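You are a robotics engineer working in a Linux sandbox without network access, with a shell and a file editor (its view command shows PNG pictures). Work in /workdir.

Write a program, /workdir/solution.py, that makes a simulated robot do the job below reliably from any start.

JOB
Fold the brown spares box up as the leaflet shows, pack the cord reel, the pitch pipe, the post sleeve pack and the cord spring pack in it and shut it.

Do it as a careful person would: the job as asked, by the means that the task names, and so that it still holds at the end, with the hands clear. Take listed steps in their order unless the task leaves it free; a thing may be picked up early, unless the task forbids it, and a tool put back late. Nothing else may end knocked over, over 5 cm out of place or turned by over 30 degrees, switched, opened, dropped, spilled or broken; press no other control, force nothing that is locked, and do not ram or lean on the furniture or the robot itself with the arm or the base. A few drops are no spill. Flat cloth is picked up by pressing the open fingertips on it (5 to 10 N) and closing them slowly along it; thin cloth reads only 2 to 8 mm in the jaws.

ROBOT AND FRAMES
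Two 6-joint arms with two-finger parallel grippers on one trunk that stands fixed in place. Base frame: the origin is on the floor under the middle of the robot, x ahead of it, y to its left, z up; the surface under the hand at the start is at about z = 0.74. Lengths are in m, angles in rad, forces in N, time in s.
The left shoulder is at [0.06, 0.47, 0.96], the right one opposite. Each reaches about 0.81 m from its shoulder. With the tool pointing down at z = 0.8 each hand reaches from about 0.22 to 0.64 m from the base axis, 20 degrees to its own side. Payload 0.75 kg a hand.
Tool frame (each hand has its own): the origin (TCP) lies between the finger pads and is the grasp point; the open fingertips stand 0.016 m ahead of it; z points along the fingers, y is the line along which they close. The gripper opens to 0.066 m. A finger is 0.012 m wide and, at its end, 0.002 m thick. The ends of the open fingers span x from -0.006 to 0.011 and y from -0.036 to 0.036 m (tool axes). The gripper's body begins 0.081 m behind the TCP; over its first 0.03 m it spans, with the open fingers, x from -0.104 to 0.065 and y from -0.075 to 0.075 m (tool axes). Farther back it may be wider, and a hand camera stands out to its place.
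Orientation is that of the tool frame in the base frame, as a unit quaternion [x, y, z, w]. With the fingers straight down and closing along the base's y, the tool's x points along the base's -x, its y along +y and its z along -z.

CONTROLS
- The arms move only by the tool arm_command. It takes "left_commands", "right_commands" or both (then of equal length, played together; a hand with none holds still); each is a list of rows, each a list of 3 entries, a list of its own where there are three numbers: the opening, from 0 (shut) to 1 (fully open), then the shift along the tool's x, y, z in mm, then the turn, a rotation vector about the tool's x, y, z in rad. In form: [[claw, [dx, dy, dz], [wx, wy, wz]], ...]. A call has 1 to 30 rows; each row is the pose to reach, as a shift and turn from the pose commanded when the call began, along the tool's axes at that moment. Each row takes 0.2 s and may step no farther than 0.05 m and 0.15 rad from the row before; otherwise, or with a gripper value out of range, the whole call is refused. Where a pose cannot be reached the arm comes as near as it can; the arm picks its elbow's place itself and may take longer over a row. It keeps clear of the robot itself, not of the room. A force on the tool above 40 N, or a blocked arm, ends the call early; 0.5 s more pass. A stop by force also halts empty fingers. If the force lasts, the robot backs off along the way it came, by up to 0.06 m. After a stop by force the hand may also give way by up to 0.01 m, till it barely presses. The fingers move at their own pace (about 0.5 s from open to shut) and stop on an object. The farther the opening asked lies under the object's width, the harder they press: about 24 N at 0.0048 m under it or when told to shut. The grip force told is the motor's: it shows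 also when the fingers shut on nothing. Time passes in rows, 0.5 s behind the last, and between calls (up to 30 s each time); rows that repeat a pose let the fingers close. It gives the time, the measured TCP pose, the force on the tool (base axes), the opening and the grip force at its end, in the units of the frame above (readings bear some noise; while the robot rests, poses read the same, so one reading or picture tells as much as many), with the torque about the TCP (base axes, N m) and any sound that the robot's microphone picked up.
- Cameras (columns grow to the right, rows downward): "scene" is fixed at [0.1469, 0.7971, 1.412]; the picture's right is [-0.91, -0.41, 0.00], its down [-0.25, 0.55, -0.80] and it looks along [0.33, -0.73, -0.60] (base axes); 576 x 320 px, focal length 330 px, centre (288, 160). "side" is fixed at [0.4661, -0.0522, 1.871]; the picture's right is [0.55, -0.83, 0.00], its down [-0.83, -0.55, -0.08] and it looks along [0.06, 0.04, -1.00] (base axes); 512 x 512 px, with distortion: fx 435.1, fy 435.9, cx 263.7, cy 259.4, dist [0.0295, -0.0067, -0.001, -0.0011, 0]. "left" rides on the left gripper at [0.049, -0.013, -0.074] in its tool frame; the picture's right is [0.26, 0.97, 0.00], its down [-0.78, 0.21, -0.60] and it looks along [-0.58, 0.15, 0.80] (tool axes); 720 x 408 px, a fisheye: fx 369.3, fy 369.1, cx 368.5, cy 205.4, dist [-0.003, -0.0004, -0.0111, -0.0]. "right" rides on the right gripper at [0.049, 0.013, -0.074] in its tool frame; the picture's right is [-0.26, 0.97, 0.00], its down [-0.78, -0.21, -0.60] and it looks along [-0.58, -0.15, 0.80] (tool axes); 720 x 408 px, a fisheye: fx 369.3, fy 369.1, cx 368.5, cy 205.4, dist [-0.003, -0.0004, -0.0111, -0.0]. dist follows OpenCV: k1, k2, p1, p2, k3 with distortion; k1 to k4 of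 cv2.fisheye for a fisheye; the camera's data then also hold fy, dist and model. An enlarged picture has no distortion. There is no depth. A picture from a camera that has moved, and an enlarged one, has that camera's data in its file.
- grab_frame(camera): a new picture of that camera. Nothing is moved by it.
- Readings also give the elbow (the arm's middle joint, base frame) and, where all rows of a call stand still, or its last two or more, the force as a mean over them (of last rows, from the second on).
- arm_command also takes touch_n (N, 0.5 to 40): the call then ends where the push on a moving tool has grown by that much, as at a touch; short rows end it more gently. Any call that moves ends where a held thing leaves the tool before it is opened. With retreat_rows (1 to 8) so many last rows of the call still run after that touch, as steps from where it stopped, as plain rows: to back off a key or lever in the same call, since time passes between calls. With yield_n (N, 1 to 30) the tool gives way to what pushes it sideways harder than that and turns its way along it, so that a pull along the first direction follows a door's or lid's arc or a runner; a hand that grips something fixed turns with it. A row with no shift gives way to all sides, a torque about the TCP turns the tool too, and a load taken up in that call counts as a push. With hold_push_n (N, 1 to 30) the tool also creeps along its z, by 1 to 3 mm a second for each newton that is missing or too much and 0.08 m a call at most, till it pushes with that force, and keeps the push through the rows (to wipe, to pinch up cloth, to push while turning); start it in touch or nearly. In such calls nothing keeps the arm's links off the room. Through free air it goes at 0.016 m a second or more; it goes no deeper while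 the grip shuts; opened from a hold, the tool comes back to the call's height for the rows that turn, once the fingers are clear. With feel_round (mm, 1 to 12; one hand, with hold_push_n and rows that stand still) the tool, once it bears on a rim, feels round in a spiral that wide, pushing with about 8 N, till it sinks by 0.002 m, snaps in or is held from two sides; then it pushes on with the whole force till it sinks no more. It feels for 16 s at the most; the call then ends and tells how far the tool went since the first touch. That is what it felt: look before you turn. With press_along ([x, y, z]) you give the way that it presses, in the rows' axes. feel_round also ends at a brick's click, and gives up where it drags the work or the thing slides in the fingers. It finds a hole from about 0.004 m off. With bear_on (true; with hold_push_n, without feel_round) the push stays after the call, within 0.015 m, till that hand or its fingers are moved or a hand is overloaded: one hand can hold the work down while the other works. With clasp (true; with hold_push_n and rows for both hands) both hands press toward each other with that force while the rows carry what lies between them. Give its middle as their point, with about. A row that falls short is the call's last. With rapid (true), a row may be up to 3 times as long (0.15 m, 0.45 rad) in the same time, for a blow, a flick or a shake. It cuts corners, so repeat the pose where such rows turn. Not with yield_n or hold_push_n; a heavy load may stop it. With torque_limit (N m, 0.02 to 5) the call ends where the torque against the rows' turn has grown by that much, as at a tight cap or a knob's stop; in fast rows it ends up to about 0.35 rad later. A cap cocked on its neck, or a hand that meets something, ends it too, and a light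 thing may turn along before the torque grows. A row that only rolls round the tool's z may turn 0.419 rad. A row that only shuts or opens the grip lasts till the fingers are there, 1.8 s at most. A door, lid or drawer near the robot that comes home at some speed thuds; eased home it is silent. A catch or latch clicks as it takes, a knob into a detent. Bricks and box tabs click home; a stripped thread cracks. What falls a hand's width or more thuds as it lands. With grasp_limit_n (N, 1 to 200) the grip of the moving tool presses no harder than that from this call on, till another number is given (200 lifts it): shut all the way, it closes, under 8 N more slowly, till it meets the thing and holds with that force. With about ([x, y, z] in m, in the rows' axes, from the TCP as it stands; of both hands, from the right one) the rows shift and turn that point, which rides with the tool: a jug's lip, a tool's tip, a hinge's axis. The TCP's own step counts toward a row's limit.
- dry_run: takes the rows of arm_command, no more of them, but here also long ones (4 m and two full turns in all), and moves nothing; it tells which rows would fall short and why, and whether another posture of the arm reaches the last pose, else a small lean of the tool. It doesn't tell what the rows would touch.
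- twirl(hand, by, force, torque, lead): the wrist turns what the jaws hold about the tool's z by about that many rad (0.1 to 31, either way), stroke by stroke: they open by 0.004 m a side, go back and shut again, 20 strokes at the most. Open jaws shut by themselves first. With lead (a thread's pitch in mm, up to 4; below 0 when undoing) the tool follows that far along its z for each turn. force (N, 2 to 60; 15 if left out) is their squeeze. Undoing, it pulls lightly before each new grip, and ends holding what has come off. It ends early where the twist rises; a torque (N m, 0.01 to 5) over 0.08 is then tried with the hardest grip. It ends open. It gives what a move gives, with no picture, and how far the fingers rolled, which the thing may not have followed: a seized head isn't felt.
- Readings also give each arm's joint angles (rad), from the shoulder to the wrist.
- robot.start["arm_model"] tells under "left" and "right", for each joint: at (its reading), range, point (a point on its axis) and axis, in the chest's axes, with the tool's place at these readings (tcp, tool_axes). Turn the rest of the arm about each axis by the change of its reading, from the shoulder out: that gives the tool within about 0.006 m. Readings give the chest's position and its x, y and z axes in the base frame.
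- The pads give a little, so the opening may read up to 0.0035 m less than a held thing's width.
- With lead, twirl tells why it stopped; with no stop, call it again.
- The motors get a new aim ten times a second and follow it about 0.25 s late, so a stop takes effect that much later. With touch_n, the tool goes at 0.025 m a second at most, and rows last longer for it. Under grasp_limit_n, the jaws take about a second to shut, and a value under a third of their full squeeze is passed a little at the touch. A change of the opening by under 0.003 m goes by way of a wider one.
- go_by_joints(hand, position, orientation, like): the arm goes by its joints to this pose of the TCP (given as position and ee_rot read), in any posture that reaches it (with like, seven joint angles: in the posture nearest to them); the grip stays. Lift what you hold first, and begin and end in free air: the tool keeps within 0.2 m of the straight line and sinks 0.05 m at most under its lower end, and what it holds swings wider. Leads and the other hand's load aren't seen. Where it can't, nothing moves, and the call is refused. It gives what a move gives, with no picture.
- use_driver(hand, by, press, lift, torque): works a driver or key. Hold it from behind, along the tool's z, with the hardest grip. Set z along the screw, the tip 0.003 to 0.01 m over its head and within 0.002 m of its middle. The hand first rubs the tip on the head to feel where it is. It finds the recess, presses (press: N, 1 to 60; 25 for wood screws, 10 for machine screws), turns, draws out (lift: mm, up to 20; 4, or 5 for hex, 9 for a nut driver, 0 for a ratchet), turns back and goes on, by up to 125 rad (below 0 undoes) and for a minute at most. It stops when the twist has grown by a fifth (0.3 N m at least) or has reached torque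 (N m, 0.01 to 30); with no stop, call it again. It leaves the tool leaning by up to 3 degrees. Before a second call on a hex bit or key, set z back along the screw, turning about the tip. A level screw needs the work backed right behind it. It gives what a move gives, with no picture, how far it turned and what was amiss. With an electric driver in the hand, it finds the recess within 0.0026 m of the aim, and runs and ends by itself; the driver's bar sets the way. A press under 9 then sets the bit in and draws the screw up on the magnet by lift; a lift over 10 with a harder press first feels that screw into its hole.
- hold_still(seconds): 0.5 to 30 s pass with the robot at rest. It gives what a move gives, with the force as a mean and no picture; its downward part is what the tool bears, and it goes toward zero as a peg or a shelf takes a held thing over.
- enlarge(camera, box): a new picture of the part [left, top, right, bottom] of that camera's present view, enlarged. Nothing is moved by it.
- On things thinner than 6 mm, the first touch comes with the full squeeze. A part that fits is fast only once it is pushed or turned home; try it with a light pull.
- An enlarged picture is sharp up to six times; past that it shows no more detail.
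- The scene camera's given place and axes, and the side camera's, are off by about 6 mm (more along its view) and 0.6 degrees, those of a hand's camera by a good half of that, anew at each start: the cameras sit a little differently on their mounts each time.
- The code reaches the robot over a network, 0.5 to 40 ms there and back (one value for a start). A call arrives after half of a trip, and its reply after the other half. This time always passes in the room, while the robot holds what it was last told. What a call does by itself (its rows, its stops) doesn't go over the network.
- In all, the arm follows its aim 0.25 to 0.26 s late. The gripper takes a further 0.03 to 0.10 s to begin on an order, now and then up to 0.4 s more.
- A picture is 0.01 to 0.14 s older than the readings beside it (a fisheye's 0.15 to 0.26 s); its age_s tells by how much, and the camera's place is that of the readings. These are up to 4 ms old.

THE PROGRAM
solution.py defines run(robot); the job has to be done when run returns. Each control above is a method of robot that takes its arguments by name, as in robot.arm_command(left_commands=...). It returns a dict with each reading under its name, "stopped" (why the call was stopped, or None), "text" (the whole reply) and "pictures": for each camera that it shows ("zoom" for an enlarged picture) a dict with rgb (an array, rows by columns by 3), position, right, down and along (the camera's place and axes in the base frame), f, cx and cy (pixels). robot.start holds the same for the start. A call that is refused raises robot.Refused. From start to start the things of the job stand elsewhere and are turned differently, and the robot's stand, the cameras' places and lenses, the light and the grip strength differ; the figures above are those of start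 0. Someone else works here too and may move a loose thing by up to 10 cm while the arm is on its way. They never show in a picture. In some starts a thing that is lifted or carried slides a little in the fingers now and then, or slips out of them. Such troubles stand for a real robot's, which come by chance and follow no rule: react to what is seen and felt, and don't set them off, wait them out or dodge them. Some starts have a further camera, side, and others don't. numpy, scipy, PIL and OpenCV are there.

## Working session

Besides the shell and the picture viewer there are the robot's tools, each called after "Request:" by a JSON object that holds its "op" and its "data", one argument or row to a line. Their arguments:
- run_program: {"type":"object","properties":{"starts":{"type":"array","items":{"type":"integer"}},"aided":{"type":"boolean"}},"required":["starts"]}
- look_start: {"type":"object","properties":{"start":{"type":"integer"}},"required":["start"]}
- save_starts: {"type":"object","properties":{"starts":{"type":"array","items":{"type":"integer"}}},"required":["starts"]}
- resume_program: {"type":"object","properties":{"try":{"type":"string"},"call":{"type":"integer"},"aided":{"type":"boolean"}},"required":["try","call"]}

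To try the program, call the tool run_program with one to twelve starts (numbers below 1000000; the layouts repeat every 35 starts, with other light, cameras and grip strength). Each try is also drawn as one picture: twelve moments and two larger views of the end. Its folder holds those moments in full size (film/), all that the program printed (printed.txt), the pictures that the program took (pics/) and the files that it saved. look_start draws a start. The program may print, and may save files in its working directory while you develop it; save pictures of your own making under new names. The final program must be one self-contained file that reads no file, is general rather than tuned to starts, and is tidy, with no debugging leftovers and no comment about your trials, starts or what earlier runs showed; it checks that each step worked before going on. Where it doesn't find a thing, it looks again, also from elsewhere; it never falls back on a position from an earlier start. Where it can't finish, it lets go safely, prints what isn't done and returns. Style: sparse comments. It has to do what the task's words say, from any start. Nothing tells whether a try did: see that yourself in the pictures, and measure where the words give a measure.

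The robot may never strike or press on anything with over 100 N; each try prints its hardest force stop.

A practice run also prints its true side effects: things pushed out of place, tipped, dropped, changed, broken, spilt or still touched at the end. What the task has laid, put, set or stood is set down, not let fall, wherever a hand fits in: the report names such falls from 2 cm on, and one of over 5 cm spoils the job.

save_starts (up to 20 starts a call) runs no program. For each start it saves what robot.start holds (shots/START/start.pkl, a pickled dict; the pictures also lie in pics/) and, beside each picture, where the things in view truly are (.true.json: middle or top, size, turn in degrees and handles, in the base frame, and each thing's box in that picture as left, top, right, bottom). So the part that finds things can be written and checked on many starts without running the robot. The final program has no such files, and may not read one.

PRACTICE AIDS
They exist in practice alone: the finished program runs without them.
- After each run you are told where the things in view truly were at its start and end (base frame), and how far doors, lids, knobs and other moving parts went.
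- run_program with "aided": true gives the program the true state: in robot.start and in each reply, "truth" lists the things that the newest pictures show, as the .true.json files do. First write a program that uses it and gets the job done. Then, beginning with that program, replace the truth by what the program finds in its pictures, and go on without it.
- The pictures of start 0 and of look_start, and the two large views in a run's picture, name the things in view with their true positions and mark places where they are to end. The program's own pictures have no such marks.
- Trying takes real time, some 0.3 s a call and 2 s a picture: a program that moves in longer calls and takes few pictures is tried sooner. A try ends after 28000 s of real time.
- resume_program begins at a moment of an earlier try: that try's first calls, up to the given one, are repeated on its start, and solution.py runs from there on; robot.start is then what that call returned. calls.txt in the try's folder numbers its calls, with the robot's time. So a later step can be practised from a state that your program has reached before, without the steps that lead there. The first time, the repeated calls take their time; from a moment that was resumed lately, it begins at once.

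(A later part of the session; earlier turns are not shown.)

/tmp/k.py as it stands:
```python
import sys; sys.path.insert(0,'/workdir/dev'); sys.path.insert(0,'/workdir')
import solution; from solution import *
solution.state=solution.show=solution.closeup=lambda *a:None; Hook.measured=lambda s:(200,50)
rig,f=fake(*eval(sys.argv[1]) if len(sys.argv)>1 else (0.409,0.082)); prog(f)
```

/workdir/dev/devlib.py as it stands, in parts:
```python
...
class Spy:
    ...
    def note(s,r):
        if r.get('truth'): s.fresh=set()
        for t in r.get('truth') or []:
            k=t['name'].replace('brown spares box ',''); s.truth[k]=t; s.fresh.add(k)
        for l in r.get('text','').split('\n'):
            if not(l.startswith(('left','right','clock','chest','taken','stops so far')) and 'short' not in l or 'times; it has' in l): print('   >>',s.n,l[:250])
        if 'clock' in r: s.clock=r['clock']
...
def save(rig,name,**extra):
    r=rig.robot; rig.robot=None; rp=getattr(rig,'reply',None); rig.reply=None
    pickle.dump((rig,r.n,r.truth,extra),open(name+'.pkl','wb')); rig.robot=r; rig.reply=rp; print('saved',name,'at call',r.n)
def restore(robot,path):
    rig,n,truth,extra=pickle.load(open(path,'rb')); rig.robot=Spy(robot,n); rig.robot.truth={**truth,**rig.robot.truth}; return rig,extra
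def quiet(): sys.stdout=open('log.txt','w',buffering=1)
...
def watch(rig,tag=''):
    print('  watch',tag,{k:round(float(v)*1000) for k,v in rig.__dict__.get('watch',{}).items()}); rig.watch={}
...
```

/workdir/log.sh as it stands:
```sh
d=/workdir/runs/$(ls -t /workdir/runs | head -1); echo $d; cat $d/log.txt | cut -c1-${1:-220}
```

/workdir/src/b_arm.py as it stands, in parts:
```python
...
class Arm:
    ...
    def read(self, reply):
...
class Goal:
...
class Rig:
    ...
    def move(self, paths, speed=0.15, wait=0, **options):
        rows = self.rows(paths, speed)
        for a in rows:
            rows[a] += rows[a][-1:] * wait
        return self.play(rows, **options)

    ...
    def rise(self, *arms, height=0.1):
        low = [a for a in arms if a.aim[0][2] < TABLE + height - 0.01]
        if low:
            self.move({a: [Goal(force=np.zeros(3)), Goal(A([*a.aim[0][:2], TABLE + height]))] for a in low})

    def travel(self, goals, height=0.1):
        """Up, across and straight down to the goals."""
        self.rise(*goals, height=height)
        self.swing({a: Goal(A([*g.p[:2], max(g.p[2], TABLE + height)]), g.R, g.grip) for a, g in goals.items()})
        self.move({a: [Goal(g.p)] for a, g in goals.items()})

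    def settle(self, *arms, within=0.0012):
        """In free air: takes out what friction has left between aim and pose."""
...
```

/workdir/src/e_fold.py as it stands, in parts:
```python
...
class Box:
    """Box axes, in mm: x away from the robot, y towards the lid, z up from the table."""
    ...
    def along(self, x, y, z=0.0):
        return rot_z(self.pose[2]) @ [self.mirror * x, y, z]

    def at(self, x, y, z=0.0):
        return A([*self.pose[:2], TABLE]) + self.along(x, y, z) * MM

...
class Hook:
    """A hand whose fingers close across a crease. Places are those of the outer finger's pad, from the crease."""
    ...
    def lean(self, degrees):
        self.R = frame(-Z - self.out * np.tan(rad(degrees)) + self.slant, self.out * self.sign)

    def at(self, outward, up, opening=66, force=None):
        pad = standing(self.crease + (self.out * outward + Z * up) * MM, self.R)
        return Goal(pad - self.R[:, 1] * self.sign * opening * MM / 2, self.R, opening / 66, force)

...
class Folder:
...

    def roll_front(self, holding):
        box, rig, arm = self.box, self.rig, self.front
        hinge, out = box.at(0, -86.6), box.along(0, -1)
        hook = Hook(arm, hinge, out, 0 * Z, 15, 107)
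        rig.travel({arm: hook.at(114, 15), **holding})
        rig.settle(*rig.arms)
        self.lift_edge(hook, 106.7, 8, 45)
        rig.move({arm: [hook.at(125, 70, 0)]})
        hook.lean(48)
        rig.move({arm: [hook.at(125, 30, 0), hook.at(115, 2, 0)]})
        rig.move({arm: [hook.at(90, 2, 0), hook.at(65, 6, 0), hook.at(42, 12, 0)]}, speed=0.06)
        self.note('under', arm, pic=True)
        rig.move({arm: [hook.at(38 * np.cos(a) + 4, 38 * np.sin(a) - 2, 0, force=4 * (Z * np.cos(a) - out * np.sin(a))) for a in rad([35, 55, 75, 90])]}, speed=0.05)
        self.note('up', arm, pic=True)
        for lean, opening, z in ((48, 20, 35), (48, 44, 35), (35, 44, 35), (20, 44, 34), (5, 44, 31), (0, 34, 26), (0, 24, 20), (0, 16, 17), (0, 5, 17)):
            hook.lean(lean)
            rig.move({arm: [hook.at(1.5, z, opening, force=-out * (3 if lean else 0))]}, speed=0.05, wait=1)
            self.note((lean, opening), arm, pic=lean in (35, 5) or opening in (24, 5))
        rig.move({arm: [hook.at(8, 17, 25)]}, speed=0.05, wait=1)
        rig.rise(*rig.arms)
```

Request:
{"op": "resume_program", "data": {
  "try": "041_start5",
  "call": 144,
  "aided": true
}}

```text
start 5: the program ran to its end; ended at 219 s after 29 calls; force stops 0; side effects: none; picture: runs/043_start5/film.png
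truly, at the start (base frame, m): brown spares box middle [0.419, 0.119, 0.741], turned -172.0 degrees; cord reel middle [0.348, 0.378, 0.751], turned 176.0 degrees; brown spares box inside top [0.419, 0.117, 0.743], turned -172.0 degrees; pitch pipe middle [0.539, 0.362, 0.749], turned -23.0 degrees; post sleeve pack middle [0.317, -0.304, 0.75], turned -81.0 degrees; cord spring pack middle [0.388, -0.306, 0.749], turned -107.0 degrees; brown spares box right lid wing middle [0.34, -0.117, 0.741], turned to 0.0 degrees (shut 90.0, open 0.0); brown spares box right back ear middle [0.314, -0.009, 0.741], turned to 0.0 degrees (shut 90.0, open 0.0); brown spares box lid middle [0.45, -0.098, 0.741], turned to 0.0 degrees (shut 90.0, open 0.0); brown spares box back wall middle [0.435, 0.008, 0.741], turned to -0.0 degrees (shut 90.0, open 0.0); brown spares box front wall middle [0.403, 0.23, 0.741], turned to -0.0 degrees (shut 90.0, open 0.0); brown spares box wall top middle [0.398, 0.259, 0.741], turned to -0.0 degrees (shut 90.0, open 0.0); brown spares box right front ear middle [0.282, 0.213, 0.741], turned to -0.0 degrees (shut 90.0, open 0.0); brown spares box inner wall middle [0.394, 0.287, 0.741], turned to -0.0 degrees (shut 90.0, open 0.0); brown spares box lid flap middle [0.465, -0.199, 0.741], turned to 0.0 degrees (shut 90.0, open 0.0); brown spares box right side middle [0.298, 0.102, 0.741], turned to 0.0 degrees (shut 90.0, open 0.0)
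truly, at the end (base frame, m): brown spares box middle [0.415, 0.048, 0.741], turned -179.0 degrees; cord reel middle [0.348, 0.378, 0.751], turned 176.0 degrees; brown spares box inside top [0.415, 0.047, 0.743], turned -179.0 degrees; pitch pipe middle [0.539, 0.362, 0.749], turned -23.0 degrees; post sleeve pack middle [0.302, -0.305, 0.75], turned -68.0 degrees; cord spring pack middle [0.391, -0.33, 0.749], turned -92.0 degrees; brown spares box right front ear middle [0.345, 0.13, 0.768], turned to 89.0 degrees (shut 90.0, open 0.0); brown spares box back wall middle [0.418, -0.064, 0.742], turned to 0.0 degrees (shut 90.0, open 0.0); brown spares box right side middle [0.318, 0.046, 0.767], turned to 88.7 degrees (shut 90.0, open 0.0); brown spares box front wall middle [0.413, 0.161, 0.741], turned to -0.0 degrees (shut 90.0, open 0.0); brown spares box left side middle [0.516, 0.051, 0.767], turned to 80.7 degrees (shut 90.0, open 0.0); brown spares box wall top middle [0.412, 0.19, 0.742], turned to 0.0 degrees (shut 90.0, open 0.0); brown spares box left back ear middle [0.525, -0.06, 0.766], turned to -13.8 degrees (shut 90.0, open 0.0); brown spares box inner wall middle [0.411, 0.218, 0.742], turned to -0.0 degrees (shut 90.0, open 0.0); brown spares box right back ear middle [0.304, -0.061, 0.767], turned to -34.8 degrees (shut 90.0, open 0.0); brown spares box left front ear middle [0.485, 0.132, 0.771], turned to 92.3 degrees (shut 90.0, open 0.0)
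truly, parts that move: brown spares box right lid wing turns from 90 (shut) to 0 (open) degrees: 0 at the start, 0 to 0 on the way, 0 at the end; brown spares box right back ear turns from 90 (shut) to 0 (open) degrees: 0 at the start, -34.8 to 0 on the way, -34.8 at the end; brown spares box lid turns from 90 (shut) to 0 (open) degrees: 0 at the start, -0.1 to 0 on the way, 0 at the end; brown spares box back wall turns from 90 (shut) to 0 (open) degrees: -0 at the start, -0 to 0.1 on the way, 0 at the end; brown spares box front wall turns from 90 (shut) to 0 (open) degrees: -0 at the start, -0 to 0.1 on the way, -0 at the end; brown spares box wall top turns from 90 (shut) to 0 (open) degrees: -0 at the start, -0 to -0 on the way, 0 at the end; brown spares box right front ear turns from 90 (shut) to 0 (open) degrees: -0 at the start, -34.8 to 152.6 on the way, 89 at the end; brown spares box inner wall turns from 90 (shut) to 0 (open) degrees: -0 at the start, -0 to -0 on the way, -0 at the end
```

```bash
cd /workdir && ./log.sh
```

```text
/workdir/runs/043_start5
  105: p [ 24.9 -77.5   9. ] err [ 3.4 -1.2 -1.6] F [-7. -6.  2.] w 65.9 [149]  | RS=91.3 LS=85.5 RFE=-34.8 LFE=121.8 RBE=-34.8 LBE=-13.8 | box [0.414, 0.049, 0.741] -179.0 0
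  back: p [  78.9 -146.1    8.4] err [-0.6 -0.8 -2.3] F [-8. -4.  1.] w 50.0 [151]  | RS=91.3 LS=84.8 LFE=61.1 RBE=-34.8 LBE=-13.8 | box [0.414, 0.049, 0.741] -179.0 0
  pinch: p [ 85.7 -46.3   7.3] err [-0.8  1.  -3.4] F [-6. -5.  2.] w 23.9 [154]  | RS=91.3 LS=84.1 LFE=158.0 RBE=-34.8 LBE=-13.8 | box [0.414, 0.049, 0.741] -179.0 0
[157] sync | RS=91.3 LS=80.7 LFE=92.4 RBE=-34.8 LBE=-13.8 | box [0.414, 0.05, 0.741] -178.0 0
  watch  {'hands': 49, 'plat': 114, '-foot': -559, 'body z': 38, 'elbow': 125, 'q4': 58}
  105: p [-20.6 -75.5   8.5] err [ 0.9  0.8 -2.2] F [-5. -5.  2.] w 65.9 [164]  | RS=90.5 LS=80.7 RFE=110.3 LFE=92.3 RBE=-34.8 LBE=-13.8 | box [0.414, 0.049, 0.741] -178.0 0
  back: p [ -78.1 -145.1    9.4] err [ 1.4  0.2 -1.3] F [ 6.  3. -4.] w 50.0 [166]  | RS=90.1 LS=80.7 RFE=55.5 LFE=92.3 RBE=-34.8 LBE=-13.8 | box [0.414, 0.049, 0.741] -178.0 0
  pinch: p [-84.8 -48.2   9.1] err [ 1.7 -0.9 -1.6] F [-3. -5.  2.] w 24.4 [169]  | RS=90.3 LS=80.7 RFE=152.6 LFE=92.3 RBE=-34.8 LBE=-13.8 | box [0.415, 0.049, 0.741] -179.0 0
[172] sync | RS=88.7 LS=80.7 RFE=89.1 LFE=92.3 RBE=-34.8 LBE=-13.8 | box [0.415, 0.049, 0.741] -179.0 0
  watch  {'hands': 76, 'plat': 46, '-foot': -492, 'body z': 38, 'elbow': 140, 'q4': 37}
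saved a at call 173
```

```bash
cd /workdir
python3 - <<'E'
s=open('/workdir/src/e_fold.py').read()
a=s.index("    def roll_front(")
new='''    def roll_front(self, x=-55):
        """Lifts the tray by a side to get under the front panel, then raises it and rolls the inner wall over the ears."""
        box, rig, arm = self.box, self.rig, self.front
        hook = Hook(arm, box.at(x, -86.6), box.along(0, -1), 0 * Z, 45, 107)
        wall = Hook(self.back, box.at(-96.5, 30), box.along(-1, 0), box.along(0, -0.3), 0, 0)

        def way(degrees):
            return A([np.cos(rad(degrees)), np.sin(rad(degrees))])

        def inner(wall, roll, s):
            return A([0, 1.5]) + 50.9 * way(wall) + 6.8 * way(wall + roll / 2) + s * way(wall + roll) + 1.5 * way(wall + roll - 90)

        def behind(wall, roll, opening):
            tip = inner(wall, roll, 49) - 19 * way(max(wall + roll, 66))
            hook.lean(45)
            return hook.at(*(tip - opening * way(135)), opening)

        def astride(wall, roll, t):
            outer = A([0, 1.5]) + t * way(wall) + 1.5 * way(wall - 90)
            across = inner(wall, roll, 30) - outer
            hook.lean(np.degrees(np.arctan2(across[1], -across[0])))
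            return hook.at(*outer, np.linalg.norm(across))

        rig.travel({arm: hook.at(122, 12, 0), self.back: wall.at(15, 28, 30)})
        rig.settle(*rig.arms)
        rig.move({self.back: [wall.at(1.5, 28, 0)]}, wait=3)
        rig.move({self.back: [wall.at(1.5, 62, 0)]}, speed=0.05, wait=1)
        self.note('lifted', self.back, pic=True)
        rig.move({arm: [hook.at(116, 4, 0), hook.at(100, 4, 0)]}, speed=0.05)
        self.note('under', arm, pic=True)
        rig.move({arm: [behind(15, 4, 0), behind(22, 8, 0)], self.back: [wall.at(1.5, 40, 0), wall.at(1.5, 28, 0, -Z * 4)]}, speed=0.04)
        self.note('22', arm)
        for g, tag in ((lambda: [behind(34, 14, 0), behind(45, 20, 0)], 45), (lambda: [behind(55, 32, 10), behind(64, 48, 30)], 64),
                       (lambda: [astride(75, 70, 40)], 70), (lambda: [astride(82, 95, 31)], 95), (lambda: [astride(86, 120, 26)], 120),
                       (lambda: [astride(88, 145, 23)], 145), (lambda: [astride(90, 165, 21)], 165)):
            rig.move({arm: g()}, speed=0.05)
            self.note(tag, arm, pic=tag in (70, 120, 165))
        hook.lean(0)
        rig.move({arm: [hook.at(1.5, 18, 12), Goal(grip=3 / 66)]}, speed=0.05, wait=4)
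        self.note('squeezed', arm, pic=True)
        rig.move({arm: [hook.at(10, 18, 28)], self.back: [wall.at(8, 28, 16, 0 * Z)]}, wait=2)
        rig.rise(*rig.arms)
'''
open('/workdir/src/e_fold.py','w').write(s[:a]+new)
E
cat > solution.py <<'E'
import sys; sys.path.insert(0,'/workdir/dev')
from devlib import *
def prog(f):
    rig=f.rig
    f.roll_front(); f.sync(); watch(rig)
def run(robot):
    quiet(); rig,ex_=restore(robot,'/workdir/runs/043_start5/a.pkl')
    f=Folder(rig,Box(ex_['box']))
    prog(f); save(rig,'a',box=f.box.pose)
E
python3 /tmp/k.py "(0.415,0.047)" 2>&1 | grep -v '^  File\|^    '
```

```text
  watch  {'hands': 1, 'plat': 66, '-foot': -438, 'body z': 21, 'elbow': 135, 'q4': 53}
```

```bash
cd /workdir; ls; wc -l src/* dev/*.py; cat solution.py
```

```text
dev
log.sh
montage.py
pics
runs
shots
solution.py
src
start0
tab.py
v
   60 src/a_base.py
  261 src/b_arm.py
  149 src/c_view.py
  220 src/e_fold.py
   33 dev/calfit.py
   24 dev/cam.py
  132 dev/devlib.py
   48 dev/fit0.py
   30 dev/kin.py
   21 dev/layouts.py
   70 dev/lib0.py
 1048 total
import sys; sys.path.insert(0,'/workdir/dev')
from devlib import *
def prog(f):
    rig=f.rig
    f.roll_front(); f.sync(); watch(rig)
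def run(robot):
    quiet(); rig,ex_=restore(robot,'/workdir/runs/043_start5/a.pkl')
    f=Folder(rig,Box(ex_['box']))
    prog(f); save(rig,'a',box=f.box.pose)
```

```bash
cd /workdir; cat src/a_base.py src/b_arm.py
```

```text
import cv2
import numpy as np
from scipy.ndimage import map_coordinates
from scipy.optimize import least_squares
from scipy.spatial.transform import Rotation

A = np.array
MM = 1e-3
TABLE = 0.74
CARD = 0.003
X, Y, Z = np.eye(3)
rad = np.radians


class Failed(Exception):
    pass


def unit(v):
    v = np.asarray(v, float)
    return v / np.linalg.norm(v)


def cross(a, b):
    return A([a[1] * b[2] - a[2] * b[1], a[2] * b[0] - a[0] * b[2], a[0] * b[1] - a[1] * b[0]])


def rot(v):
    return cv2.Rodrigues(np.asarray(v, float))[0]


def log_rot(R):
    return Rotation.from_matrix(R).as_rotvec()


def rot_y(a):
    c, s = np.cos(a), np.sin(a)
    return A([[c, 0, s], [0, 1, 0], [-s, 0, c]])


def rot_z(a):
    c, s = np.cos(a), np.sin(a)
    return A([[c, -s, 0], [s, c, 0], [0, 0, 1]])


def wrap(a):
    return (a + np.pi) % (2 * np.pi) - np.pi


def frame(z, y):
    z = unit(z)
    y = unit(np.asarray(y, float) - z * (z @ y))
    return np.column_stack([cross(y, z), y, z])


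def leaning(heading, lean, roll=0.0):
    """Fingers lean towards a heading, from straight down (degrees)."""
    return rot_z(rad(heading)) @ rot_y(-rad(lean)) @ np.diag([-1.0, 1, -1]) @ rot_z(rad(roll))


# ---------------------------------------------------------------- arms

UPPER, FORE, HAND, ELBOW_BEND = 0.3059, 0.3, 0.1997, 0.1974
TIP = A([0.003, 0.0, 0.016])
Q_LOW = A([-3.0, -1.75, 0.45, -2.6, 0.2, -2.95])
Q_HIGH = A([3.0, 1.19, 3.0, 2.6, 2.15, 2.95])
STIFFNESS = A([150.0, 200.0, 200.0, 40.0, 60.0, 20.0])
PLAY = A([[2.3, 13, 7, 2, 1.5, 3], [-2.3, -19.5, -7, -2, -4, -3]]) * 1e-3
FULL_OPEN = 0.066


class Arm:
    """Poses are those of the shut fingertips, corrected by the calibration."""

    def __init__(self, name):
        self.name = name
        self.side = 1 if name == 'left' else -1
        self.shoulder = A([0.06, 0.47 * self.side, 0.96])
        self.signs = A([-1, 1, 1, -1, 1, -1]) if name == 'left' else np.ones(6)
        self.errors = np.zeros(16)
        self.play = PLAY.copy()
        self.way = np.zeros(6)
        self.trim = np.zeros(6)
        self.force = np.zeros(3)

    def chain(self, q):
        base = rot_z(q[0])
        elbow = self.shoulder + base @ rot_y(q[1] + ELBOW_BEND)[:, 2] * UPPER
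        fore = base @ rot_y(q[1] + q[2])
        wrist = elbow + fore[:, 2] * FORE
        rolled = fore @ rot_z(q[3])
        R = rolled @ rot_y(q[4]) @ rot_z(q[5])
        points = [self.shoulder, self.shoulder, elbow, wrist, wrist, wrist]
        axes = [Z, base[:, 1], base[:, 1], fore[:, 2], rolled[:, 1], R[:, 2]]
        return wrist + R[:, 2] * HAND, R, points, axes

    def tip(self, q):
        p, R = self.chain(q)[:2]
        return p + R @ TIP, R

    def jacobian(self, q):
        p, R, points, axes = self.chain(q)
        p = p + R @ TIP
        return A([[*cross(a, p - o), *a] for o, a in zip(points, axes)]).T

    def solve(self, p, R):
        """Joints for a pose, with the wrist bent downward; None if there are none."""
        w = p - R @ (TIP + Z * HAND) - self.shoulder
        r = np.hypot(w[0], w[1])
        c = (r * r + w[2] ** 2 - UPPER ** 2 - FORE ** 2) / (2 * UPPER * FORE)
        if abs(c) > 1:
            return None
        bend = np.arccos(c)
        q0 = np.arctan2(w[1], w[0])
        q1 = np.arctan2(r, w[2]) - np.arctan2(FORE * np.sin(bend), UPPER + FORE * c) - ELBOW_BEND
        q2 = bend + ELBOW_BEND
        M = (rot_z(q0) @ rot_y(q1 + q2)).T @ R
        q = A([q0, q1, q2, np.arctan2(M[1, 2], M[0, 2]), np.arccos(min(M[2, 2], 1)), np.arctan2(M[2, 1], -M[2, 0])])
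        return q if np.all(q > Q_LOW) and np.all(q < Q_HIGH) else None

    def joints_at(self, p, R, near):
        q = near.copy()
        for _ in range(3):
            at, turn = self.tip(q)
            J = self.jacobian(q) * A([1, 1, 1, 0.2, 0.2, 0.2])[:, None]
            miss = np.r_[p - at, 0.2 * log_rot(R @ turn.T)]
            q += np.linalg.solve(J.T @ J + 1e-4 * np.eye(6), J.T @ miss)
        return q

    def load(self, q):
        _, R, points, axes = self.chain(q)
        elbow, wrist = points[2], points[3]
        masses = [(elbow, 0.8), ((elbow + wrist) / 2, 0.9), (wrist, 0.3), (wrist + R @ [-0.015, 0, 0.1], 0.7)]
        return A([sum(-9.81 * m * cross(at - points[j], Z) @ axes[j] for at, m in masses[first:])
                  for j, first in ((1, 0), (2, 1), (3, 3), (4, 3))]) - [7, 3.5, 0, 0]

    def offset(self, q, errors=None, load=None):
        errors = self.errors if errors is None else errors
        d = errors[:6].copy()
        d[1:5] += errors[6:10] * (self.load(q) if load is None else load)
        return d

    def read(self, reply):
        R = Rotation.from_quat(reply[self.name + '_ee_rot']).as_matrix()
        p = A(reply[self.name + '_position'])
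        self.told = p, R
        near = A(reply[self.name + '_joint angles'])[[0, 1, 3, 4, 5, 6]] * self.signs
        self.motors = self.joints_at(p + R @ TIP, R, near)
        self.width = reply[self.name + '_grip_width']
        self.felt = A(reply[self.name + '_contact_force'])

    @property
    def q(self):
        return self.motors + self.offset(self.motors)

    @property
    def pose(self):
        return self.tip(self.q)

    def rest_here(self):
        self.aim_q = self.q
        self.aim = self.pose
        self.force = np.zeros(3)

    def command_for(self, q, force):
        """Motor aim that brings the joints to q through friction, pressing with force."""
        step = q - self.aim_q
        self.way = np.clip(self.way + step / 0.002, -1, 1)
        self.aim_q = q
        lead = (self.play[0] + self.play[1]) / 2 + self.way * (self.play[0] - self.play[1]) / 2
        press = self.jacobian(q)[:3].T @ force / STIFFNESS
        return self.chain(q - self.offset(q) + lead + press + self.trim)[:2]


class Goal:
    def __init__(self, p=None, R=None, grip=None, force=None):
        self.p, self.R, self.grip, self.force = p, R, grip, force


class Rig:
    def __init__(self, robot):
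        self.robot = robot
        self.left, self.right = self.arms = Arm('left'), Arm('right')
        for arm in self.arms:
            arm.read(robot.start)
            arm.command = arm.told
            arm.grip = min(1.0, arm.width / FULL_OPEN)
            arm.rest_here()

    def other(self, arm):
        return self.left if arm is self.right else self.right

    def call(self, name, **arguments):
        reply = getattr(self.robot, name)(**arguments)
        if 'left_position' in reply:
            for arm in self.arms:
                arm.read(reply)
        return reply

    def rows(self, paths, speed):
        """Cuts the straight pieces between goals into rows of equal number for all arms."""
        now = {a: (*a.aim, a.grip, a.force, a.aim_q) for a in paths}
        rows = {a: [] for a in paths}
        for k in range(max(map(len, paths.values()))):
            ends, n = {}, 1
            for a, path in paths.items():
                g = path[k] if k < len(path) else Goal()
                given = (g.p, g.R, g.grip, g.force)
                p, R, grip, force = (old if new is None else new for old, new in zip(now[a], given))
                turn = log_rot(now[a][1].T @ R)
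                ends[a] = A(p, float), turn, grip, A(force, float)
                way = np.linalg.norm(p - now[a][0]) + np.linalg.norm(force - now[a][3]) * MM
                n = max(n, way / (0.2 * speed), np.linalg.norm(turn) / min(0.13, 1.6 * speed))
            n = int(np.ceil(n))
            for a in paths:
                p0, R0, _, f0, _ = now[a]
                p, turn, grip, force = ends[a]
                for s in np.arange(1, n + 1) / n:
                    at, R = p0 + (p - p0) * s, R0 @ rot(turn * s)
                    q = a.solve(at, R)
                    if q is None:
                        raise Failed(f'the {a.name} hand does not reach {at.round(3)}')
                    now[a] = (at, R, grip, f0 + (force - f0) * s, q)
                    rows[a].append(now[a])
        return rows

    def play(self, rows, **options):
        commands = {a: [] for a in rows}
        last = {a: a.command for a in rows}
        for k in range(len(next(iter(rows.values())))):
            new = {a: a.command_for(rows[a][k][4], rows[a][k][3]) for a in rows}
            turns = {a: log_rot(last[a][1].T @ new[a][1]) for a in rows}
            n = int(np.ceil(max(max(np.linalg.norm(new[a][0] - last[a][0]) / 0.049,
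                                    np.linalg.norm(turns[a]) / 0.148, 0.1) for a in rows)))
            for a in rows:
                for s in np.arange(1, n + 1) / n:
                    p = last[a][0] + (new[a][0] - last[a][0]) * s
                    commands[a].append((p, last[a][1] @ rot(turns[a] * s), rows[a][k][2]))
            last = new
        for a in rows:
            p, R, a.grip, a.force, _ = rows[a][-1]
            a.aim = p, R
        total = len(next(iter(commands.values())))
        size = int(np.ceil(total / np.ceil(total / 22)))
        for first in range(0, total, size):
            arguments = {}
            for a in rows:
                p0, R0 = a.command
                part = commands[a][first:first + size]
                arguments[a.name + '_commands'] = [
                    [float(grip), (R0.T @ (p - p0) / MM).tolist(), log_rot(R0.T @ R).tolist()] for p, R, grip in part]
                a.command = part[-1][:2]
            reply = self.call('arm_command', **arguments, **options)
            short = [a for a in rows if f'{a.name} hand out of reach' in reply['text']]
            for a in self.arms if reply['stopped'] else short:
                a.command = a.told
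                a.way[:] = 0
                a.rest_here()
            if reply['stopped'] or short:
                return reply['stopped'] or 'out of reach'
        return None

    def move(self, paths, speed=0.15, wait=0, **options):
        rows = self.rows(paths, speed)
        for a in rows:
            rows[a] += rows[a][-1:] * wait
        return self.play(rows, **options)

    def go(self, arm, p=None, R=None, grip=None, force=None, **options):
        return self.move({arm: [Goal(p, R, grip, force)]}, **options)

    def swing(self, goals, speed=0.3):
        """In free air: goes to the goals by the joints, which keeps the wrist from flipping."""
        ends = {a: a.solve(g.p, g.R) for a, g in goals.items()}
        for a, q in ends.items():
            if q is None:
                raise Failed(f'the {a.name} hand does not reach {goals[a].p.round(3)}')
        n = max(max(np.linalg.norm(goals[a].p - a.aim[0]) / (0.2 * speed), np.abs(q - a.aim_q).max() / 0.13, 1)
                for a, q in ends.items())
        n = int(np.ceil(n))
        rows = {}
        for a, q in ends.items():
            a.trim[:] = 0
            grip = a.grip if goals[a].grip is None else goals[a].grip
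            steps = [a.aim_q + (q - a.aim_q) * (k + 1) / n for k in range(n)]
            rows[a] = [(*a.tip(step), grip, np.zeros(3), step) for step in steps]
        return self.play(rows)

    def rise(self, *arms, height=0.1):
        low = [a for a in arms if a.aim[0][2] < TABLE + height - 0.01]
        if low:
            self.move({a: [Goal(force=np.zeros(3)), Goal(A([*a.aim[0][:2], TABLE + height]))] for a in low})

    def travel(self, goals, height=0.1):
        """Up, across and straight down to the goals."""
        self.rise(*goals, height=height)
        self.swing({a: Goal(A([*g.p[:2], max(g.p[2], TABLE + height)]), g.R, g.grip) for a, g in goals.items()})
        self.move({a: [Goal(g.p)] for a, g in goals.items()})

    def settle(self, *arms, within=0.0012):
        """In free air: takes out what friction has left between aim and pose."""
        for _ in range(3):
            off = [a for a in arms if np.linalg.norm(a.pose[0] - a.aim[0]) > within]
            if not off:
                break
            for a in off:
                miss = a.aim_q - a.q
                stuck = np.abs(miss) > 0.0012
                onward = stuck & (miss * a.way > 0)
                a.trim += np.where(onward, miss, 0) * 0.8
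                a.way = np.where(stuck, np.sign(miss), a.way)
            self.move({a: [Goal()] for a in off}, wait=1)

    def look(self, camera, box=None):
        if box is None:
            picture = self.call('grab_frame', camera=camera)['pictures'][camera]
        else:
            picture = self.call('enlarge', camera=camera, box=box)['pictures']['zoom']
        return View(picture, next((a for a in self.arms if a.name == camera), None), camera)
```

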